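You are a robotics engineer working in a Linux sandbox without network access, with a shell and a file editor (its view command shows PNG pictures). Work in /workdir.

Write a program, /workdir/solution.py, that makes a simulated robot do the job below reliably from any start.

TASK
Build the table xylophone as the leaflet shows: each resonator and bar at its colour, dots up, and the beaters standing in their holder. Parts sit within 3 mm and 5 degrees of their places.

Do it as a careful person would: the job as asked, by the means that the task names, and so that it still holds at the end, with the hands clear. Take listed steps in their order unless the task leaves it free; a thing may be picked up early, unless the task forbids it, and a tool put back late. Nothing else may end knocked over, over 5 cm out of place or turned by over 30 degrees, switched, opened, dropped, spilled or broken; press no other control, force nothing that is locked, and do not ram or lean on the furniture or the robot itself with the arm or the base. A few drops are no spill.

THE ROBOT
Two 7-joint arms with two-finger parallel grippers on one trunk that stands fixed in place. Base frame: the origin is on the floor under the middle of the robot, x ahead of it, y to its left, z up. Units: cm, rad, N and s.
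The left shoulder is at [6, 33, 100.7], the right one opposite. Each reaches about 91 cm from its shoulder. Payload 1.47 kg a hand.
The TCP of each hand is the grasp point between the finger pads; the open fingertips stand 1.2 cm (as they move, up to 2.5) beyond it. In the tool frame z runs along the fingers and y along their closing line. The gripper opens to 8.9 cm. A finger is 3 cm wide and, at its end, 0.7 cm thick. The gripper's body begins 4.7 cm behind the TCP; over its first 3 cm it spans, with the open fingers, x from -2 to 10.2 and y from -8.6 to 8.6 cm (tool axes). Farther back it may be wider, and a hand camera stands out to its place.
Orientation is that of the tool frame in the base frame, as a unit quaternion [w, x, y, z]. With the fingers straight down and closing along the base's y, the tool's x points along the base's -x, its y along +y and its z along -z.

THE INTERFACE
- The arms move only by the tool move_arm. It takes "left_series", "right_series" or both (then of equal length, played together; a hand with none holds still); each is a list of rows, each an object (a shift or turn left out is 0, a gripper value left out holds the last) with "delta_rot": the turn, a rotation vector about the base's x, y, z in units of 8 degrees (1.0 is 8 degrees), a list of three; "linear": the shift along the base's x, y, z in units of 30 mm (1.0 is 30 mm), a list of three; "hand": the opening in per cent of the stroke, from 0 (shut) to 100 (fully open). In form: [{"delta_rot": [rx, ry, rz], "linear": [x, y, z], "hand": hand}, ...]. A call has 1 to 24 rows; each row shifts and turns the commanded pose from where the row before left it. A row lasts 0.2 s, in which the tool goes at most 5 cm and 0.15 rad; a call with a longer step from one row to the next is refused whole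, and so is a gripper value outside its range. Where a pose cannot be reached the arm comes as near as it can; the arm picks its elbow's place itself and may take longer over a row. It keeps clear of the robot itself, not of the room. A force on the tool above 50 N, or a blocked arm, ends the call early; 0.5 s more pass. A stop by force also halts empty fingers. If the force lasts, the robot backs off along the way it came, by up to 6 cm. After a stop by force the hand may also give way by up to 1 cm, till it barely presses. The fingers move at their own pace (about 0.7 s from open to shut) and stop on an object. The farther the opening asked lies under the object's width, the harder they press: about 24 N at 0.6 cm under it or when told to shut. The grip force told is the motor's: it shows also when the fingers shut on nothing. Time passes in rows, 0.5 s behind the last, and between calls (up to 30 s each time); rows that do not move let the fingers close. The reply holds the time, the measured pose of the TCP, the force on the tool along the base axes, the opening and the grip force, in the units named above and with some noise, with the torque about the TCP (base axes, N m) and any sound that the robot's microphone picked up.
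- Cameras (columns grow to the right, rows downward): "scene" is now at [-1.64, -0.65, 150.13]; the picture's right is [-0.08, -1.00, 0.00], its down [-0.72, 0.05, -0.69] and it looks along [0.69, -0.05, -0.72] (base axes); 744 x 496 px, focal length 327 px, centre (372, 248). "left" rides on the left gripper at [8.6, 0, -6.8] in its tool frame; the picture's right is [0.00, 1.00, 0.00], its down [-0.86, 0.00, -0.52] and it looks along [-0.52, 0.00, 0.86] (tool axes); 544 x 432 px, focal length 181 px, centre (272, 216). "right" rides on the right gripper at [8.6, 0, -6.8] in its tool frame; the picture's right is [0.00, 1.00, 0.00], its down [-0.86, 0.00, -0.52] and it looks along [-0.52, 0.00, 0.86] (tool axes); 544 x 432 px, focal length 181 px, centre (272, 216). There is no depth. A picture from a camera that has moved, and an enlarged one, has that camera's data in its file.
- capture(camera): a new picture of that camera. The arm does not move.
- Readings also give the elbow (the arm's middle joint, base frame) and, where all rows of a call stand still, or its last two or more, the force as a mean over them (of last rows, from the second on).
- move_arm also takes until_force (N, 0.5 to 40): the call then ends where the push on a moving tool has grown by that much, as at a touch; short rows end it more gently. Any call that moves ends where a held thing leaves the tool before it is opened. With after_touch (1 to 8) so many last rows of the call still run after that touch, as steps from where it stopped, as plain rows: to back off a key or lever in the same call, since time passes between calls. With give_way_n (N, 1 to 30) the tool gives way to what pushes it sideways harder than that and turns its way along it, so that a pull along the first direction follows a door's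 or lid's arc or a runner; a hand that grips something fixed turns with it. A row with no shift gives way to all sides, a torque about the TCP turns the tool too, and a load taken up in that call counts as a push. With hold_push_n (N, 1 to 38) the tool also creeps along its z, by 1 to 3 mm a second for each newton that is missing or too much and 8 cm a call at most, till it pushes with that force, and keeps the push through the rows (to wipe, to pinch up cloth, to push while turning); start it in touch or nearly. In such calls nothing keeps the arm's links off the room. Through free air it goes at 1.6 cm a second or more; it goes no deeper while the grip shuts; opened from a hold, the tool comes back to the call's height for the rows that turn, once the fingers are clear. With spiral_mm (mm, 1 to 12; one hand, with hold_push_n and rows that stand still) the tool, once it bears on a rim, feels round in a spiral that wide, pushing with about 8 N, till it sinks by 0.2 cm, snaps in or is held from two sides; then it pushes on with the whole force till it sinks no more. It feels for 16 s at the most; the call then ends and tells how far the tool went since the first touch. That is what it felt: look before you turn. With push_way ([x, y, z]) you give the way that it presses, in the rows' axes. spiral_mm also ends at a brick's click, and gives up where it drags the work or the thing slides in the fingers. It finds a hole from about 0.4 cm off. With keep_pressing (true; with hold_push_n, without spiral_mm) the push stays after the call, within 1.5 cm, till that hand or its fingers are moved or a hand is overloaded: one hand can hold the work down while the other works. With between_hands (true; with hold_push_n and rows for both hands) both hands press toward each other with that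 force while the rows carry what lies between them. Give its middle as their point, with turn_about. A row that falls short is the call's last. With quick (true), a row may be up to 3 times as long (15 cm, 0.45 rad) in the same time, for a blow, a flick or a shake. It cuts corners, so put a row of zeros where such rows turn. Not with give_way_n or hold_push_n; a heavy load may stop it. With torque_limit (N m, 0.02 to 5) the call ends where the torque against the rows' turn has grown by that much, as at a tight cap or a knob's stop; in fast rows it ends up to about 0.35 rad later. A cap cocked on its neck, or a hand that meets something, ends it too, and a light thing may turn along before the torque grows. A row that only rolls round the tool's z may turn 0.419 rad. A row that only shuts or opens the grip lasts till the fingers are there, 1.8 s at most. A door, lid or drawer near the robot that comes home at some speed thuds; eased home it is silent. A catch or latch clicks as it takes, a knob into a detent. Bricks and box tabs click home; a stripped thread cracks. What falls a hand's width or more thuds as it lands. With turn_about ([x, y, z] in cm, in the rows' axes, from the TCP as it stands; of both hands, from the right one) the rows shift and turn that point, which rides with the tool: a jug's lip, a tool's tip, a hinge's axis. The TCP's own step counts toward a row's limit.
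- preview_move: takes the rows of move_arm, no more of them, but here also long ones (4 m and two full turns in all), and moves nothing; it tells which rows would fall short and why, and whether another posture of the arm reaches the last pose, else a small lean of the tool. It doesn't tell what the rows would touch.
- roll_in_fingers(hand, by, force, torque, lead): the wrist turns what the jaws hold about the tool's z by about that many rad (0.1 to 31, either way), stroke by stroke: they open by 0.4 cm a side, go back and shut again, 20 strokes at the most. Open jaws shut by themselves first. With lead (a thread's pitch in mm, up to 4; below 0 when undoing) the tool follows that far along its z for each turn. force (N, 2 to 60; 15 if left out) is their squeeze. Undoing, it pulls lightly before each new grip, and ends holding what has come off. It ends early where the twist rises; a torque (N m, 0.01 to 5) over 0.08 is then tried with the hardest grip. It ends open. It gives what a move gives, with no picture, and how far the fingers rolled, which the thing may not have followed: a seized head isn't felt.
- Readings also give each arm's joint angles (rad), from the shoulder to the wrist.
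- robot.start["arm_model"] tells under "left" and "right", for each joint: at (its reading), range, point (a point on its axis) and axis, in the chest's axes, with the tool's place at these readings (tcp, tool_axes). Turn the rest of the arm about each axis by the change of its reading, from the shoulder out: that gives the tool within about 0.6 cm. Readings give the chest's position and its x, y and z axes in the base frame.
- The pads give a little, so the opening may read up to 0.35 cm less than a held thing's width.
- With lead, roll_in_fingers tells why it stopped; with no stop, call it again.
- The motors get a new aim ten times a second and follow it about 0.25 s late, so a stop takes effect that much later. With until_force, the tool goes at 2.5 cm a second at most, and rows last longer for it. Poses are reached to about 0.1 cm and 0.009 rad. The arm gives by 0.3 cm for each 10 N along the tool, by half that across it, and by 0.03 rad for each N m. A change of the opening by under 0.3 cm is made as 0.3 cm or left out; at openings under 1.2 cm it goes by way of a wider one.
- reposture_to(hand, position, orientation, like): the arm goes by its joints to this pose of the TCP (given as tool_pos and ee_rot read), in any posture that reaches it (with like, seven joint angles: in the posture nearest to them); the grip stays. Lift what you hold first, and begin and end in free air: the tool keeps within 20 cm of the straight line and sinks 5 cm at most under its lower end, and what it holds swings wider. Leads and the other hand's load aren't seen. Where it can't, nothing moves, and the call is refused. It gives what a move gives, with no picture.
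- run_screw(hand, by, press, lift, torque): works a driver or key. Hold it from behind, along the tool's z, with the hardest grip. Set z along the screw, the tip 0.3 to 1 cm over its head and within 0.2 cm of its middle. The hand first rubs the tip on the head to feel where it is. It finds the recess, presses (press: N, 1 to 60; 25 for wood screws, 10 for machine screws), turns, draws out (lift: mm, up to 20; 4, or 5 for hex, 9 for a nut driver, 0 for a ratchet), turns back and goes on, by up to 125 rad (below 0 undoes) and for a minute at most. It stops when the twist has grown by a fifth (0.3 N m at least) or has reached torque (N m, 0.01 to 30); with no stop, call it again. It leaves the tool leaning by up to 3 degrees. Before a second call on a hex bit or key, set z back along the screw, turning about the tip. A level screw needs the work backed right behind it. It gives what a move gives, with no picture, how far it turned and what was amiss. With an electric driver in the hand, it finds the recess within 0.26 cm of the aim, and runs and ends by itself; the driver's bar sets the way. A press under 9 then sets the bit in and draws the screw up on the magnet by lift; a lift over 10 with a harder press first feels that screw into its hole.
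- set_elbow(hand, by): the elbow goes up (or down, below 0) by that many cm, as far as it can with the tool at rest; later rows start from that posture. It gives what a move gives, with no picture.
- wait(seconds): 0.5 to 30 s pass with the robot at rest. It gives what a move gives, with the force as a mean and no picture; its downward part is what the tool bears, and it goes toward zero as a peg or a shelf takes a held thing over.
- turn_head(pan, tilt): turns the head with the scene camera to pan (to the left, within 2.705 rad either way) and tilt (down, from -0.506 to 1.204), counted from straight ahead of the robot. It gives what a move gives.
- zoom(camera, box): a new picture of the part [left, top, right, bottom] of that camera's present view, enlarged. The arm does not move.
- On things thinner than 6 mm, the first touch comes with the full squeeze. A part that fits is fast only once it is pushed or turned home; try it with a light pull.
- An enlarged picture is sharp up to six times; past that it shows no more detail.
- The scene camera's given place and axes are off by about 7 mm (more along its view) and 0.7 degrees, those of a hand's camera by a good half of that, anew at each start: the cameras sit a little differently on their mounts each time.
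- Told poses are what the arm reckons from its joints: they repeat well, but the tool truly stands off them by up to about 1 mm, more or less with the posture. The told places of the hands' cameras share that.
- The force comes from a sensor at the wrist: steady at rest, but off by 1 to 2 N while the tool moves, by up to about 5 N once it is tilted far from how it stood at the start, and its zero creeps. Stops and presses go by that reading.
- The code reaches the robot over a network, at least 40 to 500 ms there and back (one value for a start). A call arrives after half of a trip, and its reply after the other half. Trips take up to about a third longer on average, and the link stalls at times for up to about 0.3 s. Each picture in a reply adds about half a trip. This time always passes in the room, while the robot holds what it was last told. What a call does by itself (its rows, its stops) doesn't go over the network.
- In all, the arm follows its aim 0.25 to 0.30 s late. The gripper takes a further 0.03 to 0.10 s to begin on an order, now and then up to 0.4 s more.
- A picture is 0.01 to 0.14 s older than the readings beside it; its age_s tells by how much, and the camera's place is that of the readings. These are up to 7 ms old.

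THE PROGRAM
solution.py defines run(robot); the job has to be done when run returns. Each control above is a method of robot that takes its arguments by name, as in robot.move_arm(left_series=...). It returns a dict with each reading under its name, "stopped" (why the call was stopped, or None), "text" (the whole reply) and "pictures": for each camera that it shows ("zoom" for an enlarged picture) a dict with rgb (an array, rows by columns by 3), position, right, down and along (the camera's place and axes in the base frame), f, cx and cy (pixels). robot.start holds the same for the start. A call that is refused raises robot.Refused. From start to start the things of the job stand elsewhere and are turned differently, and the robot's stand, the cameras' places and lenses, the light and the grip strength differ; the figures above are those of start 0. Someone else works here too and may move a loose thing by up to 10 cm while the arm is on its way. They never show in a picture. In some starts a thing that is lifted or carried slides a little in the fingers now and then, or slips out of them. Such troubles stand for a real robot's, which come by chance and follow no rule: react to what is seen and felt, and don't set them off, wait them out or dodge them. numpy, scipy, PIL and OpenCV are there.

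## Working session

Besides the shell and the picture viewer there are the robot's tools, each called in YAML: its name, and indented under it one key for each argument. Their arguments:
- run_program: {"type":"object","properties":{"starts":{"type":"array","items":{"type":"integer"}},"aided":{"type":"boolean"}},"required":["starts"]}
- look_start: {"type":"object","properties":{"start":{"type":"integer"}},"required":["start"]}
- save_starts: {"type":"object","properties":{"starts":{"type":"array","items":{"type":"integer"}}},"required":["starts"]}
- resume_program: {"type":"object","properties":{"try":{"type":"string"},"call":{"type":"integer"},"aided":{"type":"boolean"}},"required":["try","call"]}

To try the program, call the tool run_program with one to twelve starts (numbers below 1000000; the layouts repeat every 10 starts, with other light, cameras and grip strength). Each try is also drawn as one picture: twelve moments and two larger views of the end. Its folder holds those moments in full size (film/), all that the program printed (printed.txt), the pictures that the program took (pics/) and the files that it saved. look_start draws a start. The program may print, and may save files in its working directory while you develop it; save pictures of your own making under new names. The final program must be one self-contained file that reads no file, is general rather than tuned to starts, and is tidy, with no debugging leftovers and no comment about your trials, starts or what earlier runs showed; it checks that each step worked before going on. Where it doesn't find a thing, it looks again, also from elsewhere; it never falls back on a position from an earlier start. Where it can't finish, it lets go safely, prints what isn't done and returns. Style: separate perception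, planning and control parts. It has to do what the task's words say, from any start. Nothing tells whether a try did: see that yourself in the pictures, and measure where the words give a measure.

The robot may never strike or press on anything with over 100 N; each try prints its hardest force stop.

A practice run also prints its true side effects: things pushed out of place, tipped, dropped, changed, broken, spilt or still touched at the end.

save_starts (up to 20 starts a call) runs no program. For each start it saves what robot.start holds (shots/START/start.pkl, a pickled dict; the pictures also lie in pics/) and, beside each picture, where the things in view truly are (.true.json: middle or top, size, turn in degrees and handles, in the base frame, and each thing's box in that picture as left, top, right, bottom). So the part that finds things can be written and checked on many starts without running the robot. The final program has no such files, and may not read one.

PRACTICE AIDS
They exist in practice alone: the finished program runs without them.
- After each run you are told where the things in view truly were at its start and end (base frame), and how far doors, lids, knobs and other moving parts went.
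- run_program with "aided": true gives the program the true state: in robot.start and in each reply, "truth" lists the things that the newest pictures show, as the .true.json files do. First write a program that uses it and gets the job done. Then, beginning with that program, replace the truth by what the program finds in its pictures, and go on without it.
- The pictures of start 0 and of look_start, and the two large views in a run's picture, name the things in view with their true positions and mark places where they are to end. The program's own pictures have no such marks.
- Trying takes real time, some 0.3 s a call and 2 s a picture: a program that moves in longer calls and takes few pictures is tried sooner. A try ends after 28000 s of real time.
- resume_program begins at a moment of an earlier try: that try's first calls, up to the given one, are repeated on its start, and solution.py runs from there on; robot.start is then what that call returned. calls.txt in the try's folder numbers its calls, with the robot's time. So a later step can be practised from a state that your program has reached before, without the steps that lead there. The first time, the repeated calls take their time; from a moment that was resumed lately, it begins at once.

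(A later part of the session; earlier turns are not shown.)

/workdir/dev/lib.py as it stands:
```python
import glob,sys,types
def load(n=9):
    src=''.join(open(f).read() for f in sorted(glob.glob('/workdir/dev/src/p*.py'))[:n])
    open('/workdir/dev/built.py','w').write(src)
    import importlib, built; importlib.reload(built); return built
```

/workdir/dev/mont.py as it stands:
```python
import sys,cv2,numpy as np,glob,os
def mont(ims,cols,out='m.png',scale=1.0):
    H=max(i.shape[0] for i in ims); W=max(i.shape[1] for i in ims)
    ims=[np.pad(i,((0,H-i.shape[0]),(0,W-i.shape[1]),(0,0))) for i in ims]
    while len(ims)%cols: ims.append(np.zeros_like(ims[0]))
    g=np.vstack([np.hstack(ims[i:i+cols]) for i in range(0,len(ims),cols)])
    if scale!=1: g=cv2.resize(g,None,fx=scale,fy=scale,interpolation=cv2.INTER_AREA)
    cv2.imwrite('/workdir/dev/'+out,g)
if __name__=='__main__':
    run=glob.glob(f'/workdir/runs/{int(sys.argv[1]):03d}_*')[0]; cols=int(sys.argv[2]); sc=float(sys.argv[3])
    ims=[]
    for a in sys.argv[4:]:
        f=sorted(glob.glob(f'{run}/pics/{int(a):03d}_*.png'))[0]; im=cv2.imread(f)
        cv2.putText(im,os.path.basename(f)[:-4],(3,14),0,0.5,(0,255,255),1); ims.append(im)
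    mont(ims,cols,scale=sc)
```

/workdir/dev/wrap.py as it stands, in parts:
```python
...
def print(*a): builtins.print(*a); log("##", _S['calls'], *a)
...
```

```bash
cd /workdir/dev; cat t70.py; python3 t70.py 036 037 2>&1 | tail -40
```

```text
import glob,re,sys,numpy as np
np.set_printoptions(precision=2,suppress=True,linewidth=200)
R=[]
for d in sorted(sum([glob.glob(f'/workdir/runs/{r}*') for r in sys.argv[1:]],[])):
    rows=[]; cur=None
    for l in open(d+'/out.txt'):
        m=re.match(r'== \d+ cpu\d+ (\w+) bar (\w)',l)
        if l.startswith('=='): cur=None; g=0
        if m and 'STAGE' not in l: cur=(m[1],m[2])
        if cur:
            m=re.match(r' *(\d+) t\d+ move . n\d+ \[ *([-\d.]+) +([-\d.]+) +([-\d.]+) *\].* G ',l)
            if m and float(m[4])>85: g+=1
            m=re.match(r' +seated_pose \w+ bar \[(.*)\] s',l)
            if m and g: rows.append((*cur,g-1,np.array(m[1].split(),float)[[0,1,5]])); cur=None
    R.append(rows)
    if sum(r[2] for r in rows)>1: print(d[-8:],' '.join(f"{r[0][:2]}{r[1]}{'x%d'%r[2] if r[2] else ''}({100*r[3][0]:.0f},{100*r[3][1]:.0f})" for r in rows))
A=np.array([(r[3],np.mean([q[3] for q in rows[:i]],axis=0),[q[3] for q in rows[:i] if q[1]==r[1]][-1]) for rows in R for i,r in enumerate(rows) if any(q[1]==r[1] for q in rows[:i])])
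print(len(A),'mean',A[:,0].mean(0),'sd',A[:,0].std(0))
for j in (1,2): print([round(np.corrcoef(A[:,0,k],A[:,j,k])[0,1],2) for k in range(3)])
import collections
for col in 'red orange yellow green teal blue purple pink'.split():
    for h in 'lr':
        S=[r for rows in R for r in rows if r[:2]==(col,h)]
        if len(S)>5: print(col,h,len(S),'miss',sum(r[2]>0 for r in S),np.mean([r[3] for r in S],0),np.std([r[3] for r in S],0))
_start99 rel(-1,5) orr(9,-1) yel(-6,10) grr(7,-11) ter(-2,-13) bll(0,-19) pulx3(3,-17) pirx2(7,-21)
start107 rel(10,4) orr(-9,6) yel(-7,-1) grr(6,-9) ter(5,-7) bllx1(4,-10) pulx6(-2,-20) pirx6(-1,-21)
start109 rel(5,-2) orr(7,-7) yel(-3,-14) grr(-2,-4) ter(-2,-7) bllx1(-7,-14) pulx3(-7,-16) pirx2(-8,-21)
120 mean [-0.02 -0.05  0.05] sd [0.04 0.06 0.25]
[np.float64(0.14), np.float64(0.35), np.float64(-0.03)]
[np.float64(0.05), np.float64(0.33), np.float64(-0.03)]
red l 20 miss 0 [ 0.02 -0.    0.01] [0.05 0.05 0.22]
orange r 17 miss 0 [ 0.03 -0.03 -0.14] [0.05 0.05 0.2 ]
yellow l 19 miss 0 [-0.   -0.01  0.03] [0.04 0.05 0.14]
green r 19 miss 0 [-0.01 -0.03  0.14] [0.05 0.04 0.19]
teal r 20 miss 1 [-0.01 -0.03  0.06] [0.03 0.05 0.27]
blue l 20 miss 2 [-0.03 -0.04  0.07] [0.05 0.06 0.17]
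purple l 20 miss 3 [-0.04 -0.08  0.06] [0.03 0.05 0.2 ]
pink r 20 miss 3 [-0.03 -0.1   0.01] [0.04 0.06 0.39]
```

```bash
cd /workdir/dev; cat src/p3_perception*
```

```text
# ======================================================================================
# Perception
# ======================================================================================

PAINT_TABLE = np.array(list(PAINTS.values()), np.float32)
GREY, DARK = PAINT_NAMES.index("grey"), PAINT_NAMES.index("dark")
# Edges of these paints often stand before the same paint, so they aren't missed.
FAINT = [PAINT_NAMES.index(paint) for paint in ("grey", "wood", "rosewood")]


def likeness(colours, paint):
    """From 0 to 1: how well balanced colours (rows, columns, 3) match a paint, or one per row."""
    hue, saturation, value = cv2.split(cv2.cvtColor(colours, cv2.COLOR_RGB2HSV))
    middle, spread, dullest, richest, darkest, brightest = PAINT_TABLE[np.atleast_1d(paint)].T[:, :, None]
    off_hue = np.abs((hue - middle + 180) % 360 - 180)
    return (np.clip(2.4 - 1.4 * off_hue / spread, 0, 1)
            * np.clip(1 + np.minimum(saturation - dullest, richest - saturation) / 0.12, 0, 1)
            * np.clip(1 + np.minimum(value - darkest, brightest - value) / 0.2, 0, 1))


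def unclipped(rgb):
    """Gives back the red that overexposure cuts off, without which warm colours look paler and greener."""
    red, green, blue = cv2.split(rgb.astype(np.float32))
    orange = (red > 225) & (green < np.minimum(2.2 * red - 345, 205)) & (blue < 100)
    yellow = (red > 232) & (green > 0.92 * red) & (blue < 125)
    pink = (red > 248) & (green < 228) & (blue > green + 15)
    least = green * (1.8 * orange + 1.17 * yellow + 1.45 * pink).astype(np.float32)
    return cv2.merge([np.maximum(red, least), green, blue])


class View:
    """One picture with its camera's pose, corrected by the error of the camera's mount."""

    def __init__(self, picture, mount, blockers=()):
        axes = np.c_[picture["right"], picture["down"], picture["along"]]
        self.told = shift(*picture["position"])
        self.told[:3, :3] = Rotation.from_matrix(axes).as_matrix()
        self.pose = self.told @ mount
        self.focal, self.centre = picture["f"], np.array([picture["cx"], picture["cy"]]) - 0.5
        self.image = cv2.GaussianBlur(unclipped(picture["rgb"]), (0, 0), 0.7)
        self.size = np.array(self.image.shape[1::-1])
        self.blockers, self.maps = list(blockers), {}
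        self.covered = self._mask(self.blockers)

    @property
    def eye(self):
        return self.pose[:3, 3]

    def project(self, points):
        """Pixels and depths of points."""
        local = (points - self.eye) @ self.pose[:3, :3]
        depth = np.maximum(local[..., 2], 1e-3)
        return self.focal * local[..., :2] / depth[..., None] + self.centre, depth

    def on_plane(self, pixels, height):
        rays = np.c_[(pixels - self.centre) / self.focal, np.ones(len(pixels))] @ self.pose[:3, :3].T
        rays = rays[rays[:, 2] < -0.05]
        return self.eye + rays * ((height - self.eye[2]) / rays[:, 2:])

    def _mask(self, solids):
        mask = np.zeros(self.image.shape[:2], np.uint8)
        for solid in solids:
            pixels, depth = self.project(skin(solid, 3.0))
            if (depth > 0.5).sum() > 2:
                cv2.fillConvexPoly(mask, cv2.convexHull(np.rint(pixels[depth > 0.5]).astype(np.int32)), 1)
        return mask > 0

    def cells(self, points):
        """Index of the pixel of each point, and whether that pixel shows the room."""
        pixels = np.rint(np.clip(self.project(points)[0], -1, 1e4)).astype(int)
        inside = ((pixels >= 0) & (pixels < self.size)).all(axis=-1)
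        index = np.where(inside, pixels[..., 1] * self.size[0] + pixels[..., 0], 0)
        return index, inside & ~self.covered.ravel()[index]

    def balance(self, table_height, tint):
        """Makes the bare table white, and gives its colour; of a known tint only the brightness may change."""
        index, shown = self.cells(lattice(np.arange(52, 90), np.arange(-56, 57), table_height))
        colours = self.image.reshape(-1, 3)[index[shown]]
        if tint is None:
            grey = colours[colours.min(axis=1) > np.maximum(0.68 * colours.max(axis=1), 35)]
            colour = np.median(grey if len(grey) else self.image.reshape(-1, 3), axis=0)
        else:
            ratios = colours / tint
            gains = ratios[(np.ptp(ratios, axis=1) < 0.1 * ratios[:, 1]) & (ratios[:, 1] > 0.45), 1]
            colour = tint * (np.median(gains) if len(gains) > 150 else 1)
        self.image /= colour.astype(np.float32)
        return colour

    def paint_map(self, paint):
        if paint not in self.maps:
            self.maps[paint] = likeness(self.image, PAINT_NAMES.index(paint))
        return self.maps[paint]


def agreement(view, thing, poses):
    """For each pose: from 0 to 1, how well the view shows the thing's patches there."""
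    axes, origins = poses[:, :3, :3].transpose(0, 2, 1), poses[:, None, :3, 3]
    logs, weights = 0.0, 0.0
    for patch in thing.patches:
        points = patch.points @ axes + origins
        index, shown = view.cells(points)
        facing = np.ones_like(shown)
        if patch.normals is not None:
            normals = np.broadcast_to(patch.normals, patch.points.shape) @ axes
            facing = (normals * unit(view.eye - points)).sum(axis=2) > 0.25
        match = view.paint_map(patch.paint).ravel()[index]
        match = np.where(shown, match if patch.present else 1 - match, 0.55)
        weight = np.minimum(facing.sum(axis=1) / 2, 1)
        share = (match * facing).sum(axis=1) / np.maximum(facing.sum(axis=1), 1)
        logs += weight * np.log(np.maximum(share + 0.03, patch.doubt))
        weights += weight
    return np.exp(logs / np.maximum(weights, 1e-6)) * (weights > 0)


def guesses(view, thing, rest, height, region, count=3):
    """The best few distinct poses in which the thing rests at a height with its key on its paint."""
    key, paint = thing.keys[0 if rest[2, 2] > 0.5 else -1]
    pixels = np.argwhere((view.paint_map(paint) > 0.6) & ~view.covered)[:, ::-1]
    level = height + moved(rest, key)[2]
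    cells, hits = np.unique(np.rint(view.on_plane(pixels, level)[:, :2] / 0.4), axis=0, return_counts=True)
    spots = np.c_[0.4 * cells, np.full(len(cells), level)][np.argsort(-hits)]
    spots = spots[region(spots)][:600]
    radius = max(norm(moved(rest, patch.points - key)[:, :2], axis=1).max() for patch in thing.patches)
    turns = np.array([turn(Z, yaw) for yaw in np.linspace(0, 360, int(12 * radius), endpoint=False)])
    turned = turns @ shift(*-moved(rest, key)) @ rest
    turned[:, 2, 3] = height + rest[2, 3]
    scored = []
    for first in range(0, len(spots), 100):
        poses = np.repeat(turned[None], len(spots[first:first + 100]), axis=0)
        poses[:, :, :2, 3] += spots[first:first + 100, None, :2]
        scores = agreement(view, thing, poses.reshape(-1, 4, 4)).reshape(len(poses), -1)
        scored += [(row.max(), options[row.argmax()]) for row, options in zip(scores, poses)]
    found = []
    for score, pose in sorted(scored, key=lambda guess: -guess[0]):
        if score > 0.5 and len(found) < count and all(gap_between(pose, other)[0] > 1.2 for _, other in found):
            found.append((score, pose))
    return found


# sought: how many edges ought to be found anywhere; plain: how many against the bare table.
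Marks = namedtuple("Marks", "view points pixels normals sought plain")


def find_marks(view, outline, pose, blockers, reach):
    """Looks up to reach cm to each side of an outline for the edges of its paints."""
    world = moved_edges(pose, outline)
    pixels, depth = view.project(world["point"])
    along, inward = (100 * (view.project(world["point"] + 0.01 * world[field])[0] - pixels)
                     for field in ("along", "inward"))
    normals = unit(along[:, ::-1] * (1, -1))
    breadth = (normals * inward).sum(axis=1)
    normals *= -np.sign(breadth[:, None])
    keep = (depth > 2) & (np.abs(breadth) > 1.6) & ((pixels > 4) & (pixels < view.size - 5)).all(axis=1)
    if blockers:
        keep[keep] = ~Solids(blockers).hide(view.eye, world["point"][keep])
    outline, pixels, depth, normals = outline[keep], pixels[keep], depth[keep], normals[keep]
    if not keep.any():
        return Marks(view, outline["point"], pixels, normals, 0, 0)
    span = np.clip(reach * view.focal / depth, 1.5, 45)[:, None]
    offsets = np.arange(-2 * int(span.max()) - 8, 2 * int(span.max()) + 9) / 2
    across = (pixels[:, None] + offsets[:, None] * normals[:, None]).astype(np.float32)
    colours = cv2.remap(view.image, across, None, cv2.INTER_LINEAR, borderMode=cv2.BORDER_REPLICATE)
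    match, light = likeness(colours, outline["paint"]), colours.max(axis=2) + 0.03
    drop = match[:, :-8] - match[:, 8:]
    drop = np.where(outline["paint"][:, None] == DARK, 1.4 * (0.9 - light[:, :-8] / light[:, 8:]), drop)
    slope = norm(colours[:, 5:-3] - colours[:, 3:-5], axis=2)
    offsets = offsets[4:-4]
    peak = (slope >= np.roll(slope, 1, axis=1)) & (slope >= np.roll(slope, -1, axis=1)) & (np.abs(offsets) <= span)
    merit = peak * np.sqrt(slope) * (drop > 0.3) * drop * (1 - 0.4 * (offsets / span) ** 2)
    rows, best = np.arange(len(merit)), merit[:, 1:-1].argmax(axis=1) + 1
    before, top, after = (slope[rows, best + i] for i in (-1, 0, 1))
    offset = offsets[best] + 0.25 * (before - after) / np.minimum(before - 2 * top + after, -1e-6)
    good = merit[rows, best] > 0.05
    return Marks(view, outline["point"][good], (pixels + offset[:, None] * normals)[good], normals[good],
                 (good | ~np.isin(outline["paint"], FAINT)).sum(), (good | (outline["paint"] != GREY)).sum())


def misfit(marks, pose):
    """How far each mark lies off the outline (cm), its noise, and its change with a nudge."""
    view, points = marks.view, moved(pose, marks.points)
    pixels, depth = view.project(points)
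    errors = ((marks.pixels - pixels) * marks.normals).sum(axis=1) * depth / view.focal
    slant = ((pixels - view.centre) * marks.normals).sum(axis=1) / view.focal
    gradient = np.c_[marks.normals, -slant] @ view.pose[:3, :3].T
    change = np.c_[gradient, np.radians(np.cross(points - pose[:3, 3], gradient))]
    return errors, np.hypot(0.025, 0.4 * depth / view.focal), change


class Fit(namedtuple("Fit", "pose support cover count marks")):
    @property
    def weight(self):
        """How much speaks for this fit, against others of the same thing."""
        return self.support * self.count


def fit_outline(views, outline_for, pose, doubt, solids_for, reach, axes=np.eye(3)):
    """Fits a pose to the edges in the views.

    doubt is the spread of the given pose: shifts along and turns about the given axes.
    support tells which share of the outline that should be in sight was found in its place.
    """
    prior = np.kron(np.eye(2), axes.T) / np.asarray(doubt, float)[:, None]
    guess = pose
    for scope in np.geomspace(reach, 0.1, 3 + int(reach > 0.4) + int(reach > 0.9)):
        marks = [find_marks(view, outline_for(moved(inv(pose), view.eye)), pose,
                            solids_for(pose, view), scope) for view in views]
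        for _ in range(4):
            errors, noise, change = map(np.concatenate, zip(*[misfit(m, pose) for m in marks]))
            weights = 1 / (2 * noise * np.hypot(1, errors / np.hypot(noise, scope / 4)))
            system = np.r_[change * weights[:, None], prior]
            wanted = np.r_[errors * weights, prior @ step_between(pose, guess)]
            pose = nudged(pose, np.linalg.lstsq(system, wanted, rcond=None)[0])
    count = int((np.abs(errors) < 2 * noise).sum())
    sought, plain = sum(m.sought for m in marks), sum(m.plain for m in marks)
    return Fit(pose, count / max(sought, 1), count / max(plain, 1), count, marks)


def calibrate(sightings, frame_pose, frame_doubt):
    """One camera's mount error and the frame's pose, from marks on the frame and the fingers.

    Each sighting is marks with the pose of what they lie on, or with None for the frame.
    """
    doubt = np.r_[[0.5] * 6, frame_doubt]

    def errors(values):
        found = [values / doubt]
        for marks, pose in sightings:
            marks.view.pose = marks.view.told @ nudged(np.eye(4), values[:6])
            error, noise, _ = misfit(marks, nudged(frame_pose, values[6:]) if pose is None else pose)
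            found.append(np.arctan(error / noise / 3))
        return np.concatenate(found)

    values = least_squares(errors, np.zeros(12), x_scale=doubt).x
    return nudged(np.eye(4), values[:6]), nudged(frame_pose, values[6:])


# Doubts: of a part on the table, leaning or caught, and of the frame, also as an uncalibrated camera sees it.
RESTING = (1.0, 1.0, 0.06, 0.15, 0.15, 5.0)
LEANING = (1.0, 1.0, 0.7, 8.0, 8.0, 8.0)
CAUGHT = (0.4, 0.4, 0.4, 4.0, 4.0, 4.0)
STANDING = (0.5, 0.5, 0.15, 0.25, 0.25, 1.5)
UNCALIBRATED = (2.0, 2.0, 2.0, 0.6, 0.6, 3.0)


def track(world, thing, views, pose, doubt, reach, axes=np.eye(3)):
    """Fits a thing, with all that sits on it, while the other known things may hide it."""
    members = {thing: np.eye(4), **{part: part.local for part in world.parts if part.holder is thing}}
    others = world.solids(members, -0.04)
    own = [solid for member, local in members.items() for solid in posed(local, member.solids, -0.04)]

    def outline_for(eye):
        return np.concatenate([moved_edges(local, member.outline(moved(inv(local), eye)))
                               for member, local in members.items()])

    def solids_for(at, view):
        return others + posed(at, own) + view.blockers

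    return fit_outline(views, outline_for, pose, doubt, solids_for, reach, axes)


def frame_marks(world, view, pose):
    return track(world, world.frame, [view], pose, [1.0] * 6, 0.35).marks[0]


def finger_marks(view, tool, width):
    outline = finger_outline(width)
    return fit_outline([view], lambda eye: outline, tool, [0.5] * 6, lambda pose, view: [], 1.0).marks[0]


def overlaps(world, thing, pose):
    """Whether the thing would be inside one of the loose parts."""
    others = [solid for part in world.loose() if part is not thing for solid in posed(part.pose, part.solids)]
    points = np.concatenate([skin(solid, 1.0) for solid in posed(pose, thing.solids)])
    return bool(others) and Solids(others).distance(points, 1.0).min() < -0.5


def borne(world, part, pose):
    """Whether the part would rest on the table or on something else, rather than float."""
    points = np.concatenate([skin(solid, 1.0) for solid in posed(pose, part.solids)])
    height = points[:, 2].min() - world.table_height
    return height > -0.8 and min(height, Solids(world.solids([part])).distance(points, 1.0).min()) < 0.8


def quality(view, thing, fit):
    return agreement(view, thing, fit.pose[None])[0] * fit.support * (fit.count > 15 and fit.cover > thing.least_cover)


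def around(pose, radius):
    return lambda spots: norm(spots[:, :2] - pose[:2, 3], axis=1) < radius


def within_reach(spots):
    return (spots[:, 0] > 45) & (spots[:, 0] < 100) & (np.abs(spots[:, 1]) < 66)


def vacant(world, thing, view, region):
    """Narrows a region to the spots that neither another known thing nor the leaflet fills or hides."""
    twins = [part for part in world.parts if part.kind == thing.kind and part is not thing and part.local is not None]
    others = world.solids([thing], 0.4) + [solid for part in twins for solid in posed(part.pose, part.solids, 1.0)]
    if thing is not world.frame:
        others += posed(raised(world.frame.pose, -Frame.HEIGHT), world.frame.leaflet_space)
    return lambda spots: region(spots) & ~Solids(others).hide(view.eye, spots) if others else region(spots)


def best_pose(thing, sightings):
    """The pose of the best of some fits, each given with its view; or None if none is good."""
    rated = [(quality(view, thing, fit), fit) for view, fit in sightings]
    rated = [(merit * np.sqrt(fit.count), fit.pose) for merit, fit in rated if merit > 0.42]
    return thing.named_pose(max(rated, key=lambda option: option[0])[1]) if rated else None


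def resting_fits(world, thing, views, heights, region, doubt=RESTING):
    """Fits of the thing lying at one of the heights, each with its view; the usual way of lying first."""
    found = []
    for rest in thing.rests:
        for view in views:
            free = vacant(world, thing, view, region)
            options = [guess for height in heights for guess in guesses(view, thing, rest, height, free)]
            poses = [pose for _, pose in sorted(options, key=lambda guess: -guess[0])[:3]]
            if rest is not thing.rests[0]:
                poses += [turned_about(pose, moved(pose, thing.middle)) for pose in poses]
            fits = [track(world, thing, [view], pose, doubt, 0.7) for pose in poses]
            found += [(view, fit) for fit in fits if not overlaps(world, thing, fit.pose)]
        if any(quality(view, thing, fit) > 0.8 for view, fit in found):
            break
    return found


def search(world, thing, views, heights, doubt=RESTING):
    """The pose in which the views show the thing lying anywhere at one of the heights; or None."""
    return best_pose(thing, resting_fits(world, thing, views, heights, within_reach, doubt))


def confirm(world, part, views):
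    """The pose of a loose part if the views show it about where it was, else None."""
    pose = best_pose(part, [(view, track(world, part, [view], part.pose, RESTING, 0.5)) for view in views])
    return pose if pose is None or gap_between(part.pose, pose)[0] > 0.8 else part.pose


def best_in_all(world, part, views, poses):
    """The pose, fitted from one of these, that suits all the views best; or None. Leaning must fit clearly better."""
    rated = []
    for pose, (doubt, reach, weight) in product(poses, ((RESTING, 0.7, 1.0), (LEANING, 1.2, 0.8))):
        fit = track(world, part, views, pose, doubt, reach)
        merit = fit.support * np.mean([agreement(view, part, fit.pose[None])[0] for view in views])
        if merit > 0.4 and fit.count > 30 and fit.cover > 0.8 * part.least_cover and borne(world, part, fit.pose):
            rated.append((weight * merit * fit.count, fit.pose))
    return part.named_pose(max(rated, key=lambda option: option[0])[1]) if rated else None


def search_closely(world, part, views):
    """The pose of a part from close views of where it was seen; or None."""
    fits = resting_fits(world, part, views, [world.table_height], around(part.pose, 14))
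    fits.sort(key=lambda sighting: -sighting[1].weight)
    return best_in_all(world, part, views, [part.pose] + [fit.pose for _, fit in fits[:6]])


def search_leaning(world, part, views, more_views=()):
    """The pose of a part that lies on or against something: guessed in some views, fitted in all; or None."""
    tilts = [turn(axis, angle) for axis in (X, Y) for angle in (0, 15, 35, 60, 90, 120, 150, 175)][1:]
    heights, all_views, best = world.table_height + np.arange(0.5, 18, 1.2), [*views, *more_views], []
    for tilt in tilts:
        poses = [pose for view, height in product(views, heights)
                 for _, pose in guesses(view, part, tilt, height, vacant(world, part, view, within_reach), 1)
                 if borne(world, part, pose)]
        if poses:
            scores = sum(agreement(view, part, np.array(poses)) for view in all_views)
            best += [poses[index] for index in np.argsort(-scores)[:2]]
    return best_in_all(world, part, all_views, best)


def frame_guesses(world, view, last):
    """Poses to try for a frame that isn't at its last pose: beside it, or where its dots or bars are."""
    frame, height = world.frame, world.table_height
    poses = [shift(*offset) @ last for offset in lattice((0, -2.5, 2.5), (0, -2.5, 2.5), 0)]
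    poses += [pose for _, pose in guesses(view, frame, frame.rests[0], height, around(last, 18))]
    for bar in [bar for bar in world.bars if bar in world.seated][-3:]:
        for _, pose in guesses(view, bar, bar.rests[0], height + frame.HEIGHT + Rail.FELT, around(bar.pose, 14), 1):
            poses += [pose @ turn(Z, yaw) @ inv(bar.local) for yaw in (0, 180)]
    return poses


def follow_frame(world, view, doubt=STANDING):
    """The frame's pose as this view shows it, also if it has been moved; or None."""
    frame = world.frame
    last = levelled(frame.pose)
    last[2, 3] = world.table_height + frame.HEIGHT
    best = track(world, frame, [view], last, doubt, 0.5)
    if best.support < 0.55 or doubt is UNCALIBRATED:
        wide = np.maximum(doubt, (2, 2, 0, 0, 0, 4))
        fits = [track(world, frame, [view], pose, wide, 1.5) for pose in frame_guesses(world, view, last)]
        best = max([best] + fits, key=lambda fit: fit.weight)
    return best.pose if best.support > 0.4 and best.count > 60 else None


def follow_loose(world, part, view):
    """The pose of a loose part as this view shows it; or None. It counts as moved if it fits clearly better so."""
    fit = track(world, part, [view], part.pose, RESTING, 0.6)
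    merit = quality(view, part, fit)
    if merit > 0.55:
        return fit.pose
    elsewhere = resting_fits(world, part, [view], [world.table_height], around(part.pose, 14))
    if merit > 0.28 and all(quality(view, part, other) < merit + 0.22 for _, other in elsewhere):
        return fit.pose
    return best_pose(part, elsewhere)


def in_plain_view(world, part, view):
    """Whether the view would show most of the part, and from near enough."""
    points = moved(part.pose, part.outline(moved(inv(part.pose), view.eye))["point"])
    shown = view.cells(points)[1] & ~Solids(world.solids([part])).hide(view.eye, points)
    return shown.mean() > 0.6 and norm(points.mean(axis=0) - view.eye) < 32


def follow_held(world, part, views, gripped):
    """The pose of a part in the fingers, in which it may have slid from the gripped pose; or None."""
    axes, doubt = gripped[:3, :3], np.array(part.held_doubt)
    fit = track(world, part, views, gripped, doubt, 0.4, axes)
    if fit.marks[0].sought < 20:
        return gripped

    def best_from(poses):
        fits = [track(world, part, views, pose, doubt * (2, 1, 2, 1, 3, 1), 0.6, axes) for pose in poses]
        return max(fits, key=lambda other: other.weight)

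    if isinstance(part, Bar):
        # The long sides of a bar still fit when it has swung about the pads.
        pads = part.holder.pose @ shift(-1, 0, 1)
        best = best_from([pads @ turn(Y, tilt) @ inv(pads) @ gripped for tilt in (-12, -6, 6, 12)])
        fit = best if best.weight > 1.25 * fit.weight else fit
    if fit.support < 0.6:
        best = best_from([gripped @ shift(x, 0, z) @ turn(Y, tilt * doubt[4])
                          for x, z, tilt in product((-0.6, 0, 0.6), (0, -0.6), (-4, 0, 4))])
        fit = best if best.support > fit.support + 0.15 else fit
    return fit.pose if fit.support > 0.4 and fit.count > 11 else None


def follow_hole(world, beater, view):
    """The frame's pose, level and at its own height, shifted so that the beater's hole is where the view shows it."""
    frame, hole = world.frame, world.frame.HOLDER_HOLE * (world.side_for(beater), 1, 1)
    spot, = view.on_plane(view.project(moved(frame.pose, hole[None]))[0], world.table_height + frame.HEIGHT + hole[2])
    stick = posed(beater.pose, beater.solids, 0.1)
    fit = fit_outline([view], lambda eye: ring_edges(eye, np.zeros(3), 0.5, "dark", 40), shift(*spot),
                      (0.5, 0.5, 1e-3, 1e-3, 1e-3, 1e-3), lambda pose, view: stick, 0.5)
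    found = fit.pose if fit.support > 0.4 and fit.count > 10 else shift(*spot)
    return found @ turn(Z, heading(frame.pose[:3, 0])) @ shift(*-hole)


def by_touch(part, pose, eye, height):
    """A held part's pose, moved along the line of sight so that its end is at a height that it touched."""
    end, = moved(pose, part.mating_points())
    ray, error = unit(end - eye), height - end[2]
    return shift(*ray * error / ray[2]) @ pose if abs(error) < 0.8 else pose


def shows_key(view, thing, pose):
    point, paint = thing.keys[0]
    (index,), (shown,) = view.cells(moved(pose, point[None]))
    return shown and view.paint_map(paint).ravel()[index] > 0.5


def caught_pose(world, part, view):
    """The part's pose if the view shows it caught with one end above its seat, else None."""
    seat, points = world.seat(part), part.mating_points()
    fits = [track(world, part, [view], seat @ catch, CAUGHT, 0.6) for catch in part.catches()]
    least = 1.4 * track(world, part, [view], seat, part.seated_doubt, 0.4).weight
    fits = [fit for fit in fits if fit.support > 0.7 and fit.weight > least
            and (moved(fit.pose, points) - moved(seat, points))[:, 2].max() > 0.6 * part.entry]
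    return max(fits, key=lambda fit: fit.weight).pose if fits else None


def seated_pose(world, part, view):
    """The part's pose if the view shows it in its seat, else None. A beater must show its ball, not just wood."""
    seats = [world.seat(part) @ play for play in part.plays]
    fits = [track(world, part, [view], seat, part.seated_doubt, 0.4) for seat in seats]
    fit, seat = max(zip(fits, seats), key=lambda option: option[0].weight)
    distance, angle = gap_between(part.like(fit.pose, seat), seat)
    seen = fit.support > part.least_support and fit.count > 15 and distance < part.seated_gap and angle < 3.5
    if isinstance(part, Beater):
        seen = seen and shows_key(view, part, fit.pose)
    return fit.pose if seen and caught_pose(world, part, view) is None else None
```

```bash
cd /workdir/dev; grep -n "def next_offset" -A22 src/p4*; grep -n "def lookout" -A20 src/p4*; cat rp.py
```

```text
282:def next_offset(misses):
283-    """The sideways offset from the aim that is likeliest to find the seat, after those that missed it."""
284-    offsets = lattice(np.linspace(-0.5, 0.5, 21), np.linspace(-0.5, 0.5, 21), 0)
285-    odds = np.exp(-norm(offsets, axis=1) / 0.15)
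286-    for miss in misses:
287-        odds *= 1 - 0.85 * np.exp(-(norm((offsets - miss)[:, :2], axis=1) / 0.11) ** 2)
288-    return offsets[odds.argmax()]
289-
290-
291-# approach: from the ready pose to where the hand looks at the part; carry: from the grasp to the release.
292-Plan = namedtuple("Plan", "cost hand part grasp opening joints approach carry spot dragged", defaults=[False])
293-Option = namedtuple("Option", "cost pose opening")
294-
295-
296-class Planner:
297-    """Plans the moves of one part while all the others stay where they are."""
298-
299-    def __init__(self, world, chains, part, failed=(), ahead=False):
300-        self.world, self.chains, self.part = world, chains, part
301-        self.failed = [(plan.hand, plan.carry[0], plan.carry[-1]) for plan in failed if plan.part is part]
302-        self.obstacles, self.grasps = world.obstacles([part], ahead), GRASPS[type(part)](part)
303-        self.points = np.concatenate([skin(solid, 1.0) for solid in part.solids])
304-        twists = np.array([turn(Z, twist) for twist in part.twists])
271:def lookout(world, part, hover, eye):
272-    """The tool's pose from which to aim: for a beater, one that shows its tip clear of other wood."""
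273-    if isinstance(part, Beater):
274-        others, tip = Solids(world.solids([part], 0.6)), moved(part.local, part.mating_points())
275-        for offset in sorted(lattice(0, np.arange(-7, 1), (0, 2, 4)), key=norm):
276-            pose = shift(*offset) @ hover
277-            if not others.hide(moved(pose, eye), moved(pose, 3 * tip - 2 * eye))[0]:
278-                return pose
279-    return hover
280-
281-
282-def next_offset(misses):
283-    """The sideways offset from the aim that is likeliest to find the seat, after those that missed it."""
284-    offsets = lattice(np.linspace(-0.5, 0.5, 21), np.linspace(-0.5, 0.5, 21), 0)
285-    odds = np.exp(-norm(offsets, axis=1) / 0.15)
286-    for miss in misses:
287-        odds *= 1 - 0.85 * np.exp(-(norm((offsets - miss)[:, :2], axis=1) / 0.11) ** 2)
288-    return offsets[odds.argmax()]
289-
290-
291-# approach: from the ready pose to where the hand looks at the part; carry: from the grasp to the release.
import lib; B=lib.load(); from built import *
import pickle,glob,sys,time,viz
from mont import mont
np.set_printoptions(precision=2,suppress=True,linewidth=200)
class FA:
    def __init__(s,read,hand):
        s.hand=hand; s.pose=shift(*read[hand+'_tool_pos']); s.pose[:3,:3]=Rotation.from_quat(np.roll(read[hand+'_ee_rot'],-1)).as_matrix(); s.width=read[hand+'_width']
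_c={}
def runlog(run):
    d=glob.glob(f'/workdir/runs/{run}*')[0]
    if d not in _c: _c[d]=pickle.load(open(d+'/log.pkl','rb'))
    return d,_c[d]
def mkworld(s):
    w=World(); arms={h:FA(s['read'],h) for h in HANDS}; w.table_height=s['h']
    for t,(l,h) in zip([w.frame]+w.parts,s['things']): t.local=l; t.holder=None if h is None else w.frame if h=='frame' else arms[h]
    w.seated.update({w.parts[i]:x for i,x in s['seated'].items()}); return w,arms
def picfile(d,L,call):
    f=sorted(glob.glob(f'{d}/pics/*.png'),key=lambda p:int(p.split('/')[-1].split('_')[0]))
    i=[l['call'] for l in L['looks']].index(call); p=f[i-len(L['looks'])]
    import json; j=json.load(open(p[:-3]+'json')); assert np.allclose(j['position'],L['looks'][i]['pic']['position'],atol=.02),(len(f),len(L['looks']))
    return p
def moment(run,call):
    d,L=runlog(run); s=next(l for l in L['looks'] if l['call']==call); w,arms=mkworld(s)
    pic=dict(s['pic'],rgb=cv2.imread(picfile(d,L,call))[:,:,::-1])
    C=Cameras(None,arms,w); C.mounts=s['mounts']; C.tints=dict(s['tints']); v=C._view(s['cam'],pic); v.rgb=pic['rgb']; v.cam=s['cam']
    return w,arms,v
def named(w,n): return next(t for t in [w.frame]+w.parts if t.name.startswith(n))
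def overlay(v,things=(),fits=(),S=2,crop=None):
    im=cv2.resize(v.rgb[:,:,::-1],None,fx=S,fy=S,interpolation=cv2.INTER_CUBIC)
    for t,p in things:
        viz.dots(im,v.project(moved(p,t.outline(moved(inv(p),v.eye))['point']))[0],(255,255,0),0.7,S)
    viz.draw(B,v,fits,S,im)
    return im if crop is None else im[int(crop[1]*S):int(crop[3]*S),int(crop[0]*S):int(crop[2]*S)]
if __name__=='__main__':
    # rp.py RUN COLS SCALE crop|- calls...
    crop=None if sys.argv[4]=='-' else list(map(int,sys.argv[4].split(','))); ims=[]
    for c in sys.argv[5:]:
        w,a,v=moment(sys.argv[1],int(c)); im=overlay(v,[(t,t.pose) for t in w.parts if t.local is not None and t.holder in a.values()],S=float(sys.argv[3]),crop=crop).copy()
        cv2.putText(im,c,(3,14),0,0.5,(0,255,255),1); ims.append(im)
    mont(ims,int(sys.argv[2]))
```

```bash
cd /workdir/dev; ls ../runs | cut -c1-3 | uniq -c | tail -16 | tr '\n' ' '; cat > t71.py <<'E'
import glob,re,sys,numpy as np
np.set_printoptions(precision=3,suppress=True,linewidth=200)
COL='red orange yellow green teal blue purple pink'.split()
R=[]
for d in sorted(sum([glob.glob(f'/workdir/runs/{r}*') for r in sys.argv[1:]],[])):
    rows=[]; cur=None
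    for l in open(d+'/out.txt'):
        m=re.match(r'== \d+ cpu\d+ (\w+) bar (\w)',l)
        if l.startswith('=='): cur=None; g=0
        if m and 'STAGE' not in l: cur=(m[1],m[2])
        if cur:
            m=re.match(r' *(\d+) t\d+ move . n\d+ \[ *([-\d.]+) +([-\d.]+) +([-\d.]+) *\].* G ',l)
            if m and float(m[4])>85: g+=1
            m=re.match(r' +seated_pose \w+ bar \[(.*)\] s',l)
            if m and g: rows.append((COL.index(cur[0]),cur[1],g-1,np.array(m[1].split(),float)[[0,1,5]])); cur=None
    R.append(rows)
for ax in (0,1):
    X=[];y=[];miss=[]
    for rows in R:
        for i,r in enumerate(rows):
            if i>=1:
                prev=[q[3][ax] for q in rows[:i]]
                X.append([1,r[0],prev[-1],np.mean(prev[-2:]),np.mean(prev[-3:]),np.mean(prev)]); y.append(r[3][ax]); miss.append(r[2])
    X=np.array(X);y=np.array(y);miss=np.array(miss)
    print('axis',ax,len(y),'rms',np.sqrt((y**2).mean()).round(3),'misses',(miss>0).sum(), 'miss vals',y[miss>0])
    for cols in ([0],[1],[0,1],[2],[3],[4],[5],[1,2],[1,3],[1,4],[1,5]):
        c=np.linalg.lstsq(X[:,cols],y,rcond=None)[0]; e=y-X[:,cols]@c
        print(cols,c,np.sqrt((e**2).mean()).round(3),(abs(e)>0.13).sum(),(abs(y)>0.13).sum())
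E
python3 t71.py 028 029 030 031 036 037 02[3-7]
```

```text
      3 022       4 023       4 024       4 025      10 026       3 027      10 028      10 029      10 030      10 031       1 032       1 033       4 034       6 035      10 036      10 037 Traceback (most recent call last):
  File "/workdir/dev/t71.py", line 7, in <module>
    for l in open(d+'/out.txt'):
             ~~~~^^^^^^^^^^^^^^
FileNotFoundError: [Errno 2] No such file or directory: '/workdir/runs/031_start80/out.txt'
```

```bash
cd /workdir/dev; python3 t71.py 028 029 030 036 037 026
```

```text
axis 0 408 rms 0.05 misses 16 miss vals [ 0.03 -0.07 -0.08 -0.06 -0.12 -0.06 -0.03 -0.03  0.03  0.07  0.04 -0.02 -0.01 -0.07 -0.07 -0.08]
[0] [-0.014] 0.049 3 2
[1] [-0.005] 0.046 1 2
[0, 1] [ 0.023 -0.009] 0.045 0 2
[2] [0.162] 0.05 2 2
[3] [0.244] 0.049 3 2
[4] [0.238] 0.05 2 2
[5] [-0.013] 0.05 2 2
[1, 2] [-0.004  0.048] 0.046 1 2
[1, 3] [-0.004  0.111] 0.046 1 2
[1, 4] [-0.004  0.134] 0.046 1 2
[1, 5] [-0.005  0.062] 0.046 1 2
axis 1 408 rms 0.064 misses 16 miss vals [-0.06 -0.16 -0.1  -0.08 -0.12 -0.04 -0.02 -0.1  -0.17 -0.21 -0.1  -0.2  -0.21 -0.14 -0.16 -0.21]
[0] [-0.035] 0.053 12 17
[1] [-0.009] 0.048 9 17
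[0, 1] [ 0.01  -0.011] 0.048 9 17
[2] [0.712] 0.05 5 17
[3] [0.867] 0.049 5 17
[4] [0.899] 0.051 6 17
[5] [0.814] 0.056 14 17
[1, 2] [-0.006  0.439] 0.043 2 17
[1, 3] [-0.006  0.557] 0.043 1 17
[1, 4] [-0.007  0.565] 0.043 1 17
[1, 5] [-0.008  0.477] 0.045 3 17
```

```bash
cd /workdir/dev; awk '/^== .*purple bar/,/^== .*beater/' ../runs/037_start107/out.txt | cut -c1-170 | grep -E "^==| G |seated_pose|next_off|frame" | head -70
```

```text
== 421 cpu42 purple bar left c0.6/0.0  pick [69.39 48.52 77.13] az1.6 p56.0 r0.0 o4.5 place [77.44 -7.54 88.79] az-1.4 p56.1 r0.5
 429 t740 move l n8 [69.4  48.25 77.06] az1.4 p56.0 r-0.1 w4.52 F[-0.1, -0.4, 1.5] G  
       follow_frame frame [ 0.02  0.01  0.21 -0.5  -0.12 -0.07] s0.78 n601
       follow_frame frame [-0.03  0.03  0.18 -0.45 -0.07  0.03] s0.81 n609
 442 t760 move l n14 [77.44 -7.5  90.14] az-2.0 p56.4 r0.6 w3.2 F[-0.3, -0.5, 0.6] G stopped in row 11 (left hand): the force on the tool changed by as much as was asked;
       follow_frame frame [ 0.03 -0.04  0.18 -0.53 -0.09  0.01] s0.77 n593
 448 t767 move l n15 [77.25 -7.39 90.4 ] az-1.2 p62.4 r0.3 w3.2 F[-0.2, -0.5, 2.0] G stopped in row 10 (left hand): the force on the tool changed by as much as was asked;
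       follow_frame frame [-0.02  0.07  0.13 -0.35 -0.06 -0.07] s0.79 n583
 454 t773 move l n14 [77.36 -7.54 90.07] az-1.4 p62.2 r0.3 w3.2 F[-0.2, -0.7, 0.7] G stopped in row 10 (left hand): the force on the tool changed by as much as was asked;
       follow_frame frame [-0.01 -0.03  0.13 -0.4  -0.05  0.05] s0.79 n587
 463 t784 move l n14 [76.76 -7.48 90.24] az-1.0 p67.6 r0.4 w3.2 F[0.0, -0.8, 2.2] G stopped in row 8 (left hand): the force on the tool changed by as much as was asked; t
       follow_frame frame [ 0.01  0.01  0.14 -0.36 -0.04  0.  ] s0.77 n573
 468 t789 move l n14 [76.92 -7.62 90.  ] az-1.3 p67.2 r0.1 w3.2 F[0.7, -0.8, 1.1] G stopped in row 9 (left hand): the force on the tool changed by as much as was asked; t
       follow_frame frame [-0.    0.03  0.11 -0.31 -0.07 -0.04] s0.78 n583
 474 t796 move l n13 [77.05 -7.39 90.17] az-0.8 p69.2 r-0.0 w3.2 F[-0.1, -1.0, 1.8] G stopped in row 9 (left hand): the force on the tool changed by as much as was asked;
       follow_frame frame [-0.   -0.01  0.12 -0.3  -0.03  0.04] s0.77 n547
 479 t802 move l n13 [76.94 -7.66 88.79] az-1.5 p69.1 r0.5 w3.2 F[-0.2, -0.6, 1.0] G  
       follow_frame frame [ 0.    0.01  0.09 -0.34 -0.06 -0.04] s0.74 n562
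       seated_pose purple bar [-0.02 -0.2   0.    0.    0.03  0.01] s0.92 n114
== 483 cpu46 pink bar right c0.5/0.0  pick [ 74.64 -31.94  77.03] az4.3 p55.9 r0.0 o4.5 place [ 77.38 -11.67  88.72] az-1.4 p56.1 r0.3
 492 t824 move r n8 [ 74.56 -32.1   77.12] az4.2 p56.0 r0.1 w4.52 F[0.0, -0.2, -0.4] G  
       follow_frame frame [ 0.13  0.06  0.1  -0.23 -0.22  0.03] s0.83 n585
       follow_frame frame [ 0.01  0.03  0.09 -0.09 -0.23  0.02] s0.82 n541
 500 t835 move r n15 [ 77.45 -11.67  90.54] az-1.3 p56.7 r0.3 w3.2 F[-0.1, -0.4, -0.3] G stopped in row 8 (right hand): the force on the tool changed by as much as was as
       follow_frame frame [-0.01 -0.01  0.09 -0.17 -0.21 -0.  ] s0.81 n559
 505 t840 move r n15 [ 77.46 -11.57  90.58] az-0.9 p57.5 r-0.1 w3.2 F[-0.2, 0.3, 0.5] G stopped in row 8 (right hand): the force on the tool changed by as much as was ask
       follow_frame frame [-0.    0.01  0.1  -0.16 -0.19 -0.02] s0.81 n563
 510 t847 move r n15 [ 77.46 -11.8   89.11] az-1.1 p57.9 r0.3 w3.2 F[0.0, -1.1, 0.1] G stopped in row 15 (right hand): the force on the tool changed by as much as was ask
       follow_frame frame [ 0.    0.01  0.1  -0.11 -0.19 -0.02] s0.81 n547
 520 t858 move r n15 [ 77.01 -11.66  90.32] az-1.4 p65.0 r0.1 w3.2 F[-0.1, -0.1, -0.1] G stopped in row 7 (right hand): the force on the tool changed by as much as was as
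       follow_frame frame [ 0.   -0.04  0.13 -0.14 -0.18  0.03] s0.85 n562
 526 t864 move r n14 [ 77.03 -11.51  90.37] az-1.1 p66.1 r0.5 w3.2 F[0.0, -0.2, 0.5] G stopped in row 8 (right hand): the force on the tool changed by as much as was aske
       follow_frame frame [-0.01  0.02  0.13 -0.16 -0.19  0.1 ] s0.81 n526
 531 t869 move r n14 [ 77.37 -11.62  90.35] az-0.9 p66.6 r-0.1 w3.2 F[0.0, 0.1, 0.2] G stopped in row 7 (right hand): the force on the tool changed by as much as was aske
       follow_frame frame [ 0.    0.01  0.15 -0.1  -0.17 -0.05] s0.83 n523
 537 t877 move r n14 [ 77.15 -11.79  88.56] az-0.9 p66.4 r-0.1 w3.2 F[-0.2, -0.5, -0.9] G  
       follow_frame frame [ 0.05  0.06  0.05 -0.09 -0.21 -0.  ] s0.83 n557
       seated_pose pink bar [-0.01 -0.21  0.02  0.    0.02  0.02] s0.89 n126
       follow_frame frame [ 0.67 -0.21 -0.45  0.11 -0.37  0.31] s0.73 n1406
       seated_pose red bar [ 0.19  0.01  0.02 -0.02  0.02 -0.13] s0.94 n200
       seated_pose orange bar [-0.    0.06  0.02 -0.04 -0.11  0.1 ] s0.93 n198
       seated_pose yellow bar [ 0.    0.03  0.01 -0.01 -0.07  0.21] s0.87 n177
       seated_pose green bar [ 0.12 -0.02  0.02 -0.08 -0.05  0.38] s0.92 n189
       seated_pose teal bar [ 0.05 -0.06  0.02  0.   -0.06  0.48] s0.89 n169
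       seated_pose blue bar [ 0.08 -0.13  0.02  0.08 -0.06  0.3 ] s0.92 n168
       seated_pose purple bar [-0.1  -0.16  0.01  0.06  0.    0.63] s0.91 n166
       seated_pose pink bar [-0.01 -0.23  0.01  0.02 -0.11  0.1 ] s0.86 n135
== 546 cpu52 beater 1 right c1.4/0.0  pick [ 56.89 -29.41  77.07] az-59.3 p42.0 r-0.0 o3.2 place [ 80.94 -19.03  86.76] az22.3 p46.3 r-0.0
```

```bash
cd /workdir; ls runs/037_start107 | head -20; cat dev/sm.py | head -30; ls shots | tr '\n' ' '
```

```text
calls.txt
film
film.png
log.pkl
out.txt
pics
printed.txt
solution.py
# compact summary of runs: per transfer, number of touches and slides
import sys,glob,re
for r in sys.argv[1:]:
  for d in sorted(glob.glob(f'/workdir/runs/{r}*')):
    print('---',d.split('/')[-1]); cur=None; out=[]
    for l in open(d+'/out.txt'):
        if l.startswith('=='):
            p=l.split(); name=l[l.index(p[2])+len(p[2]):].split(' c')[0].strip().replace(' resonator','R').replace(' bar','B').replace('pin rail ','rail').replace('beater ','bt').replace(' left','<').replace(' right','>')
            cur=[f"{p[1]}:{name}{'S' if 'STAGE' in l else ''}",0,[]]; out.append(cur)
        elif cur is None: continue
        elif 'force on the tool' in l and not cur[0].split(':')[1].startswith('bt') or 'force on the tool' in l and float(l.split('[')[1].split(']')[0].split()[2])>84: cur[1]+=1
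        elif 'SLID' in l: cur[2].append('slid'+re.sub(' +',' ',l.split('SLID')[1].strip()))
        elif 'left the tool' in l and not l.startswith('##'): cur[2].append('SLIP@'+l.split()[0]+' z'+l.split('[')[1].split(']')[0].split()[2])
        elif 'REFUSED' in l: cur[2].append('REF')
        elif l.startswith('##') and 'left the tool' not in l and 'Not in' not in l: cur[2].append(l[3:70].strip().replace('Trying again: ',''))
    print(' | '.join(f"{c[0]}{' x%d'%c[1] if c[1] else ''}{' '+' '.join(c[2][:4]) if c[2] else ''}" for c in out if c[1] or c[2] or 'S' in c[0][-1]))
0 1 10 11 12 13 14 15 16 17 18 19 2 3 4 5 6 7 8 9 
```

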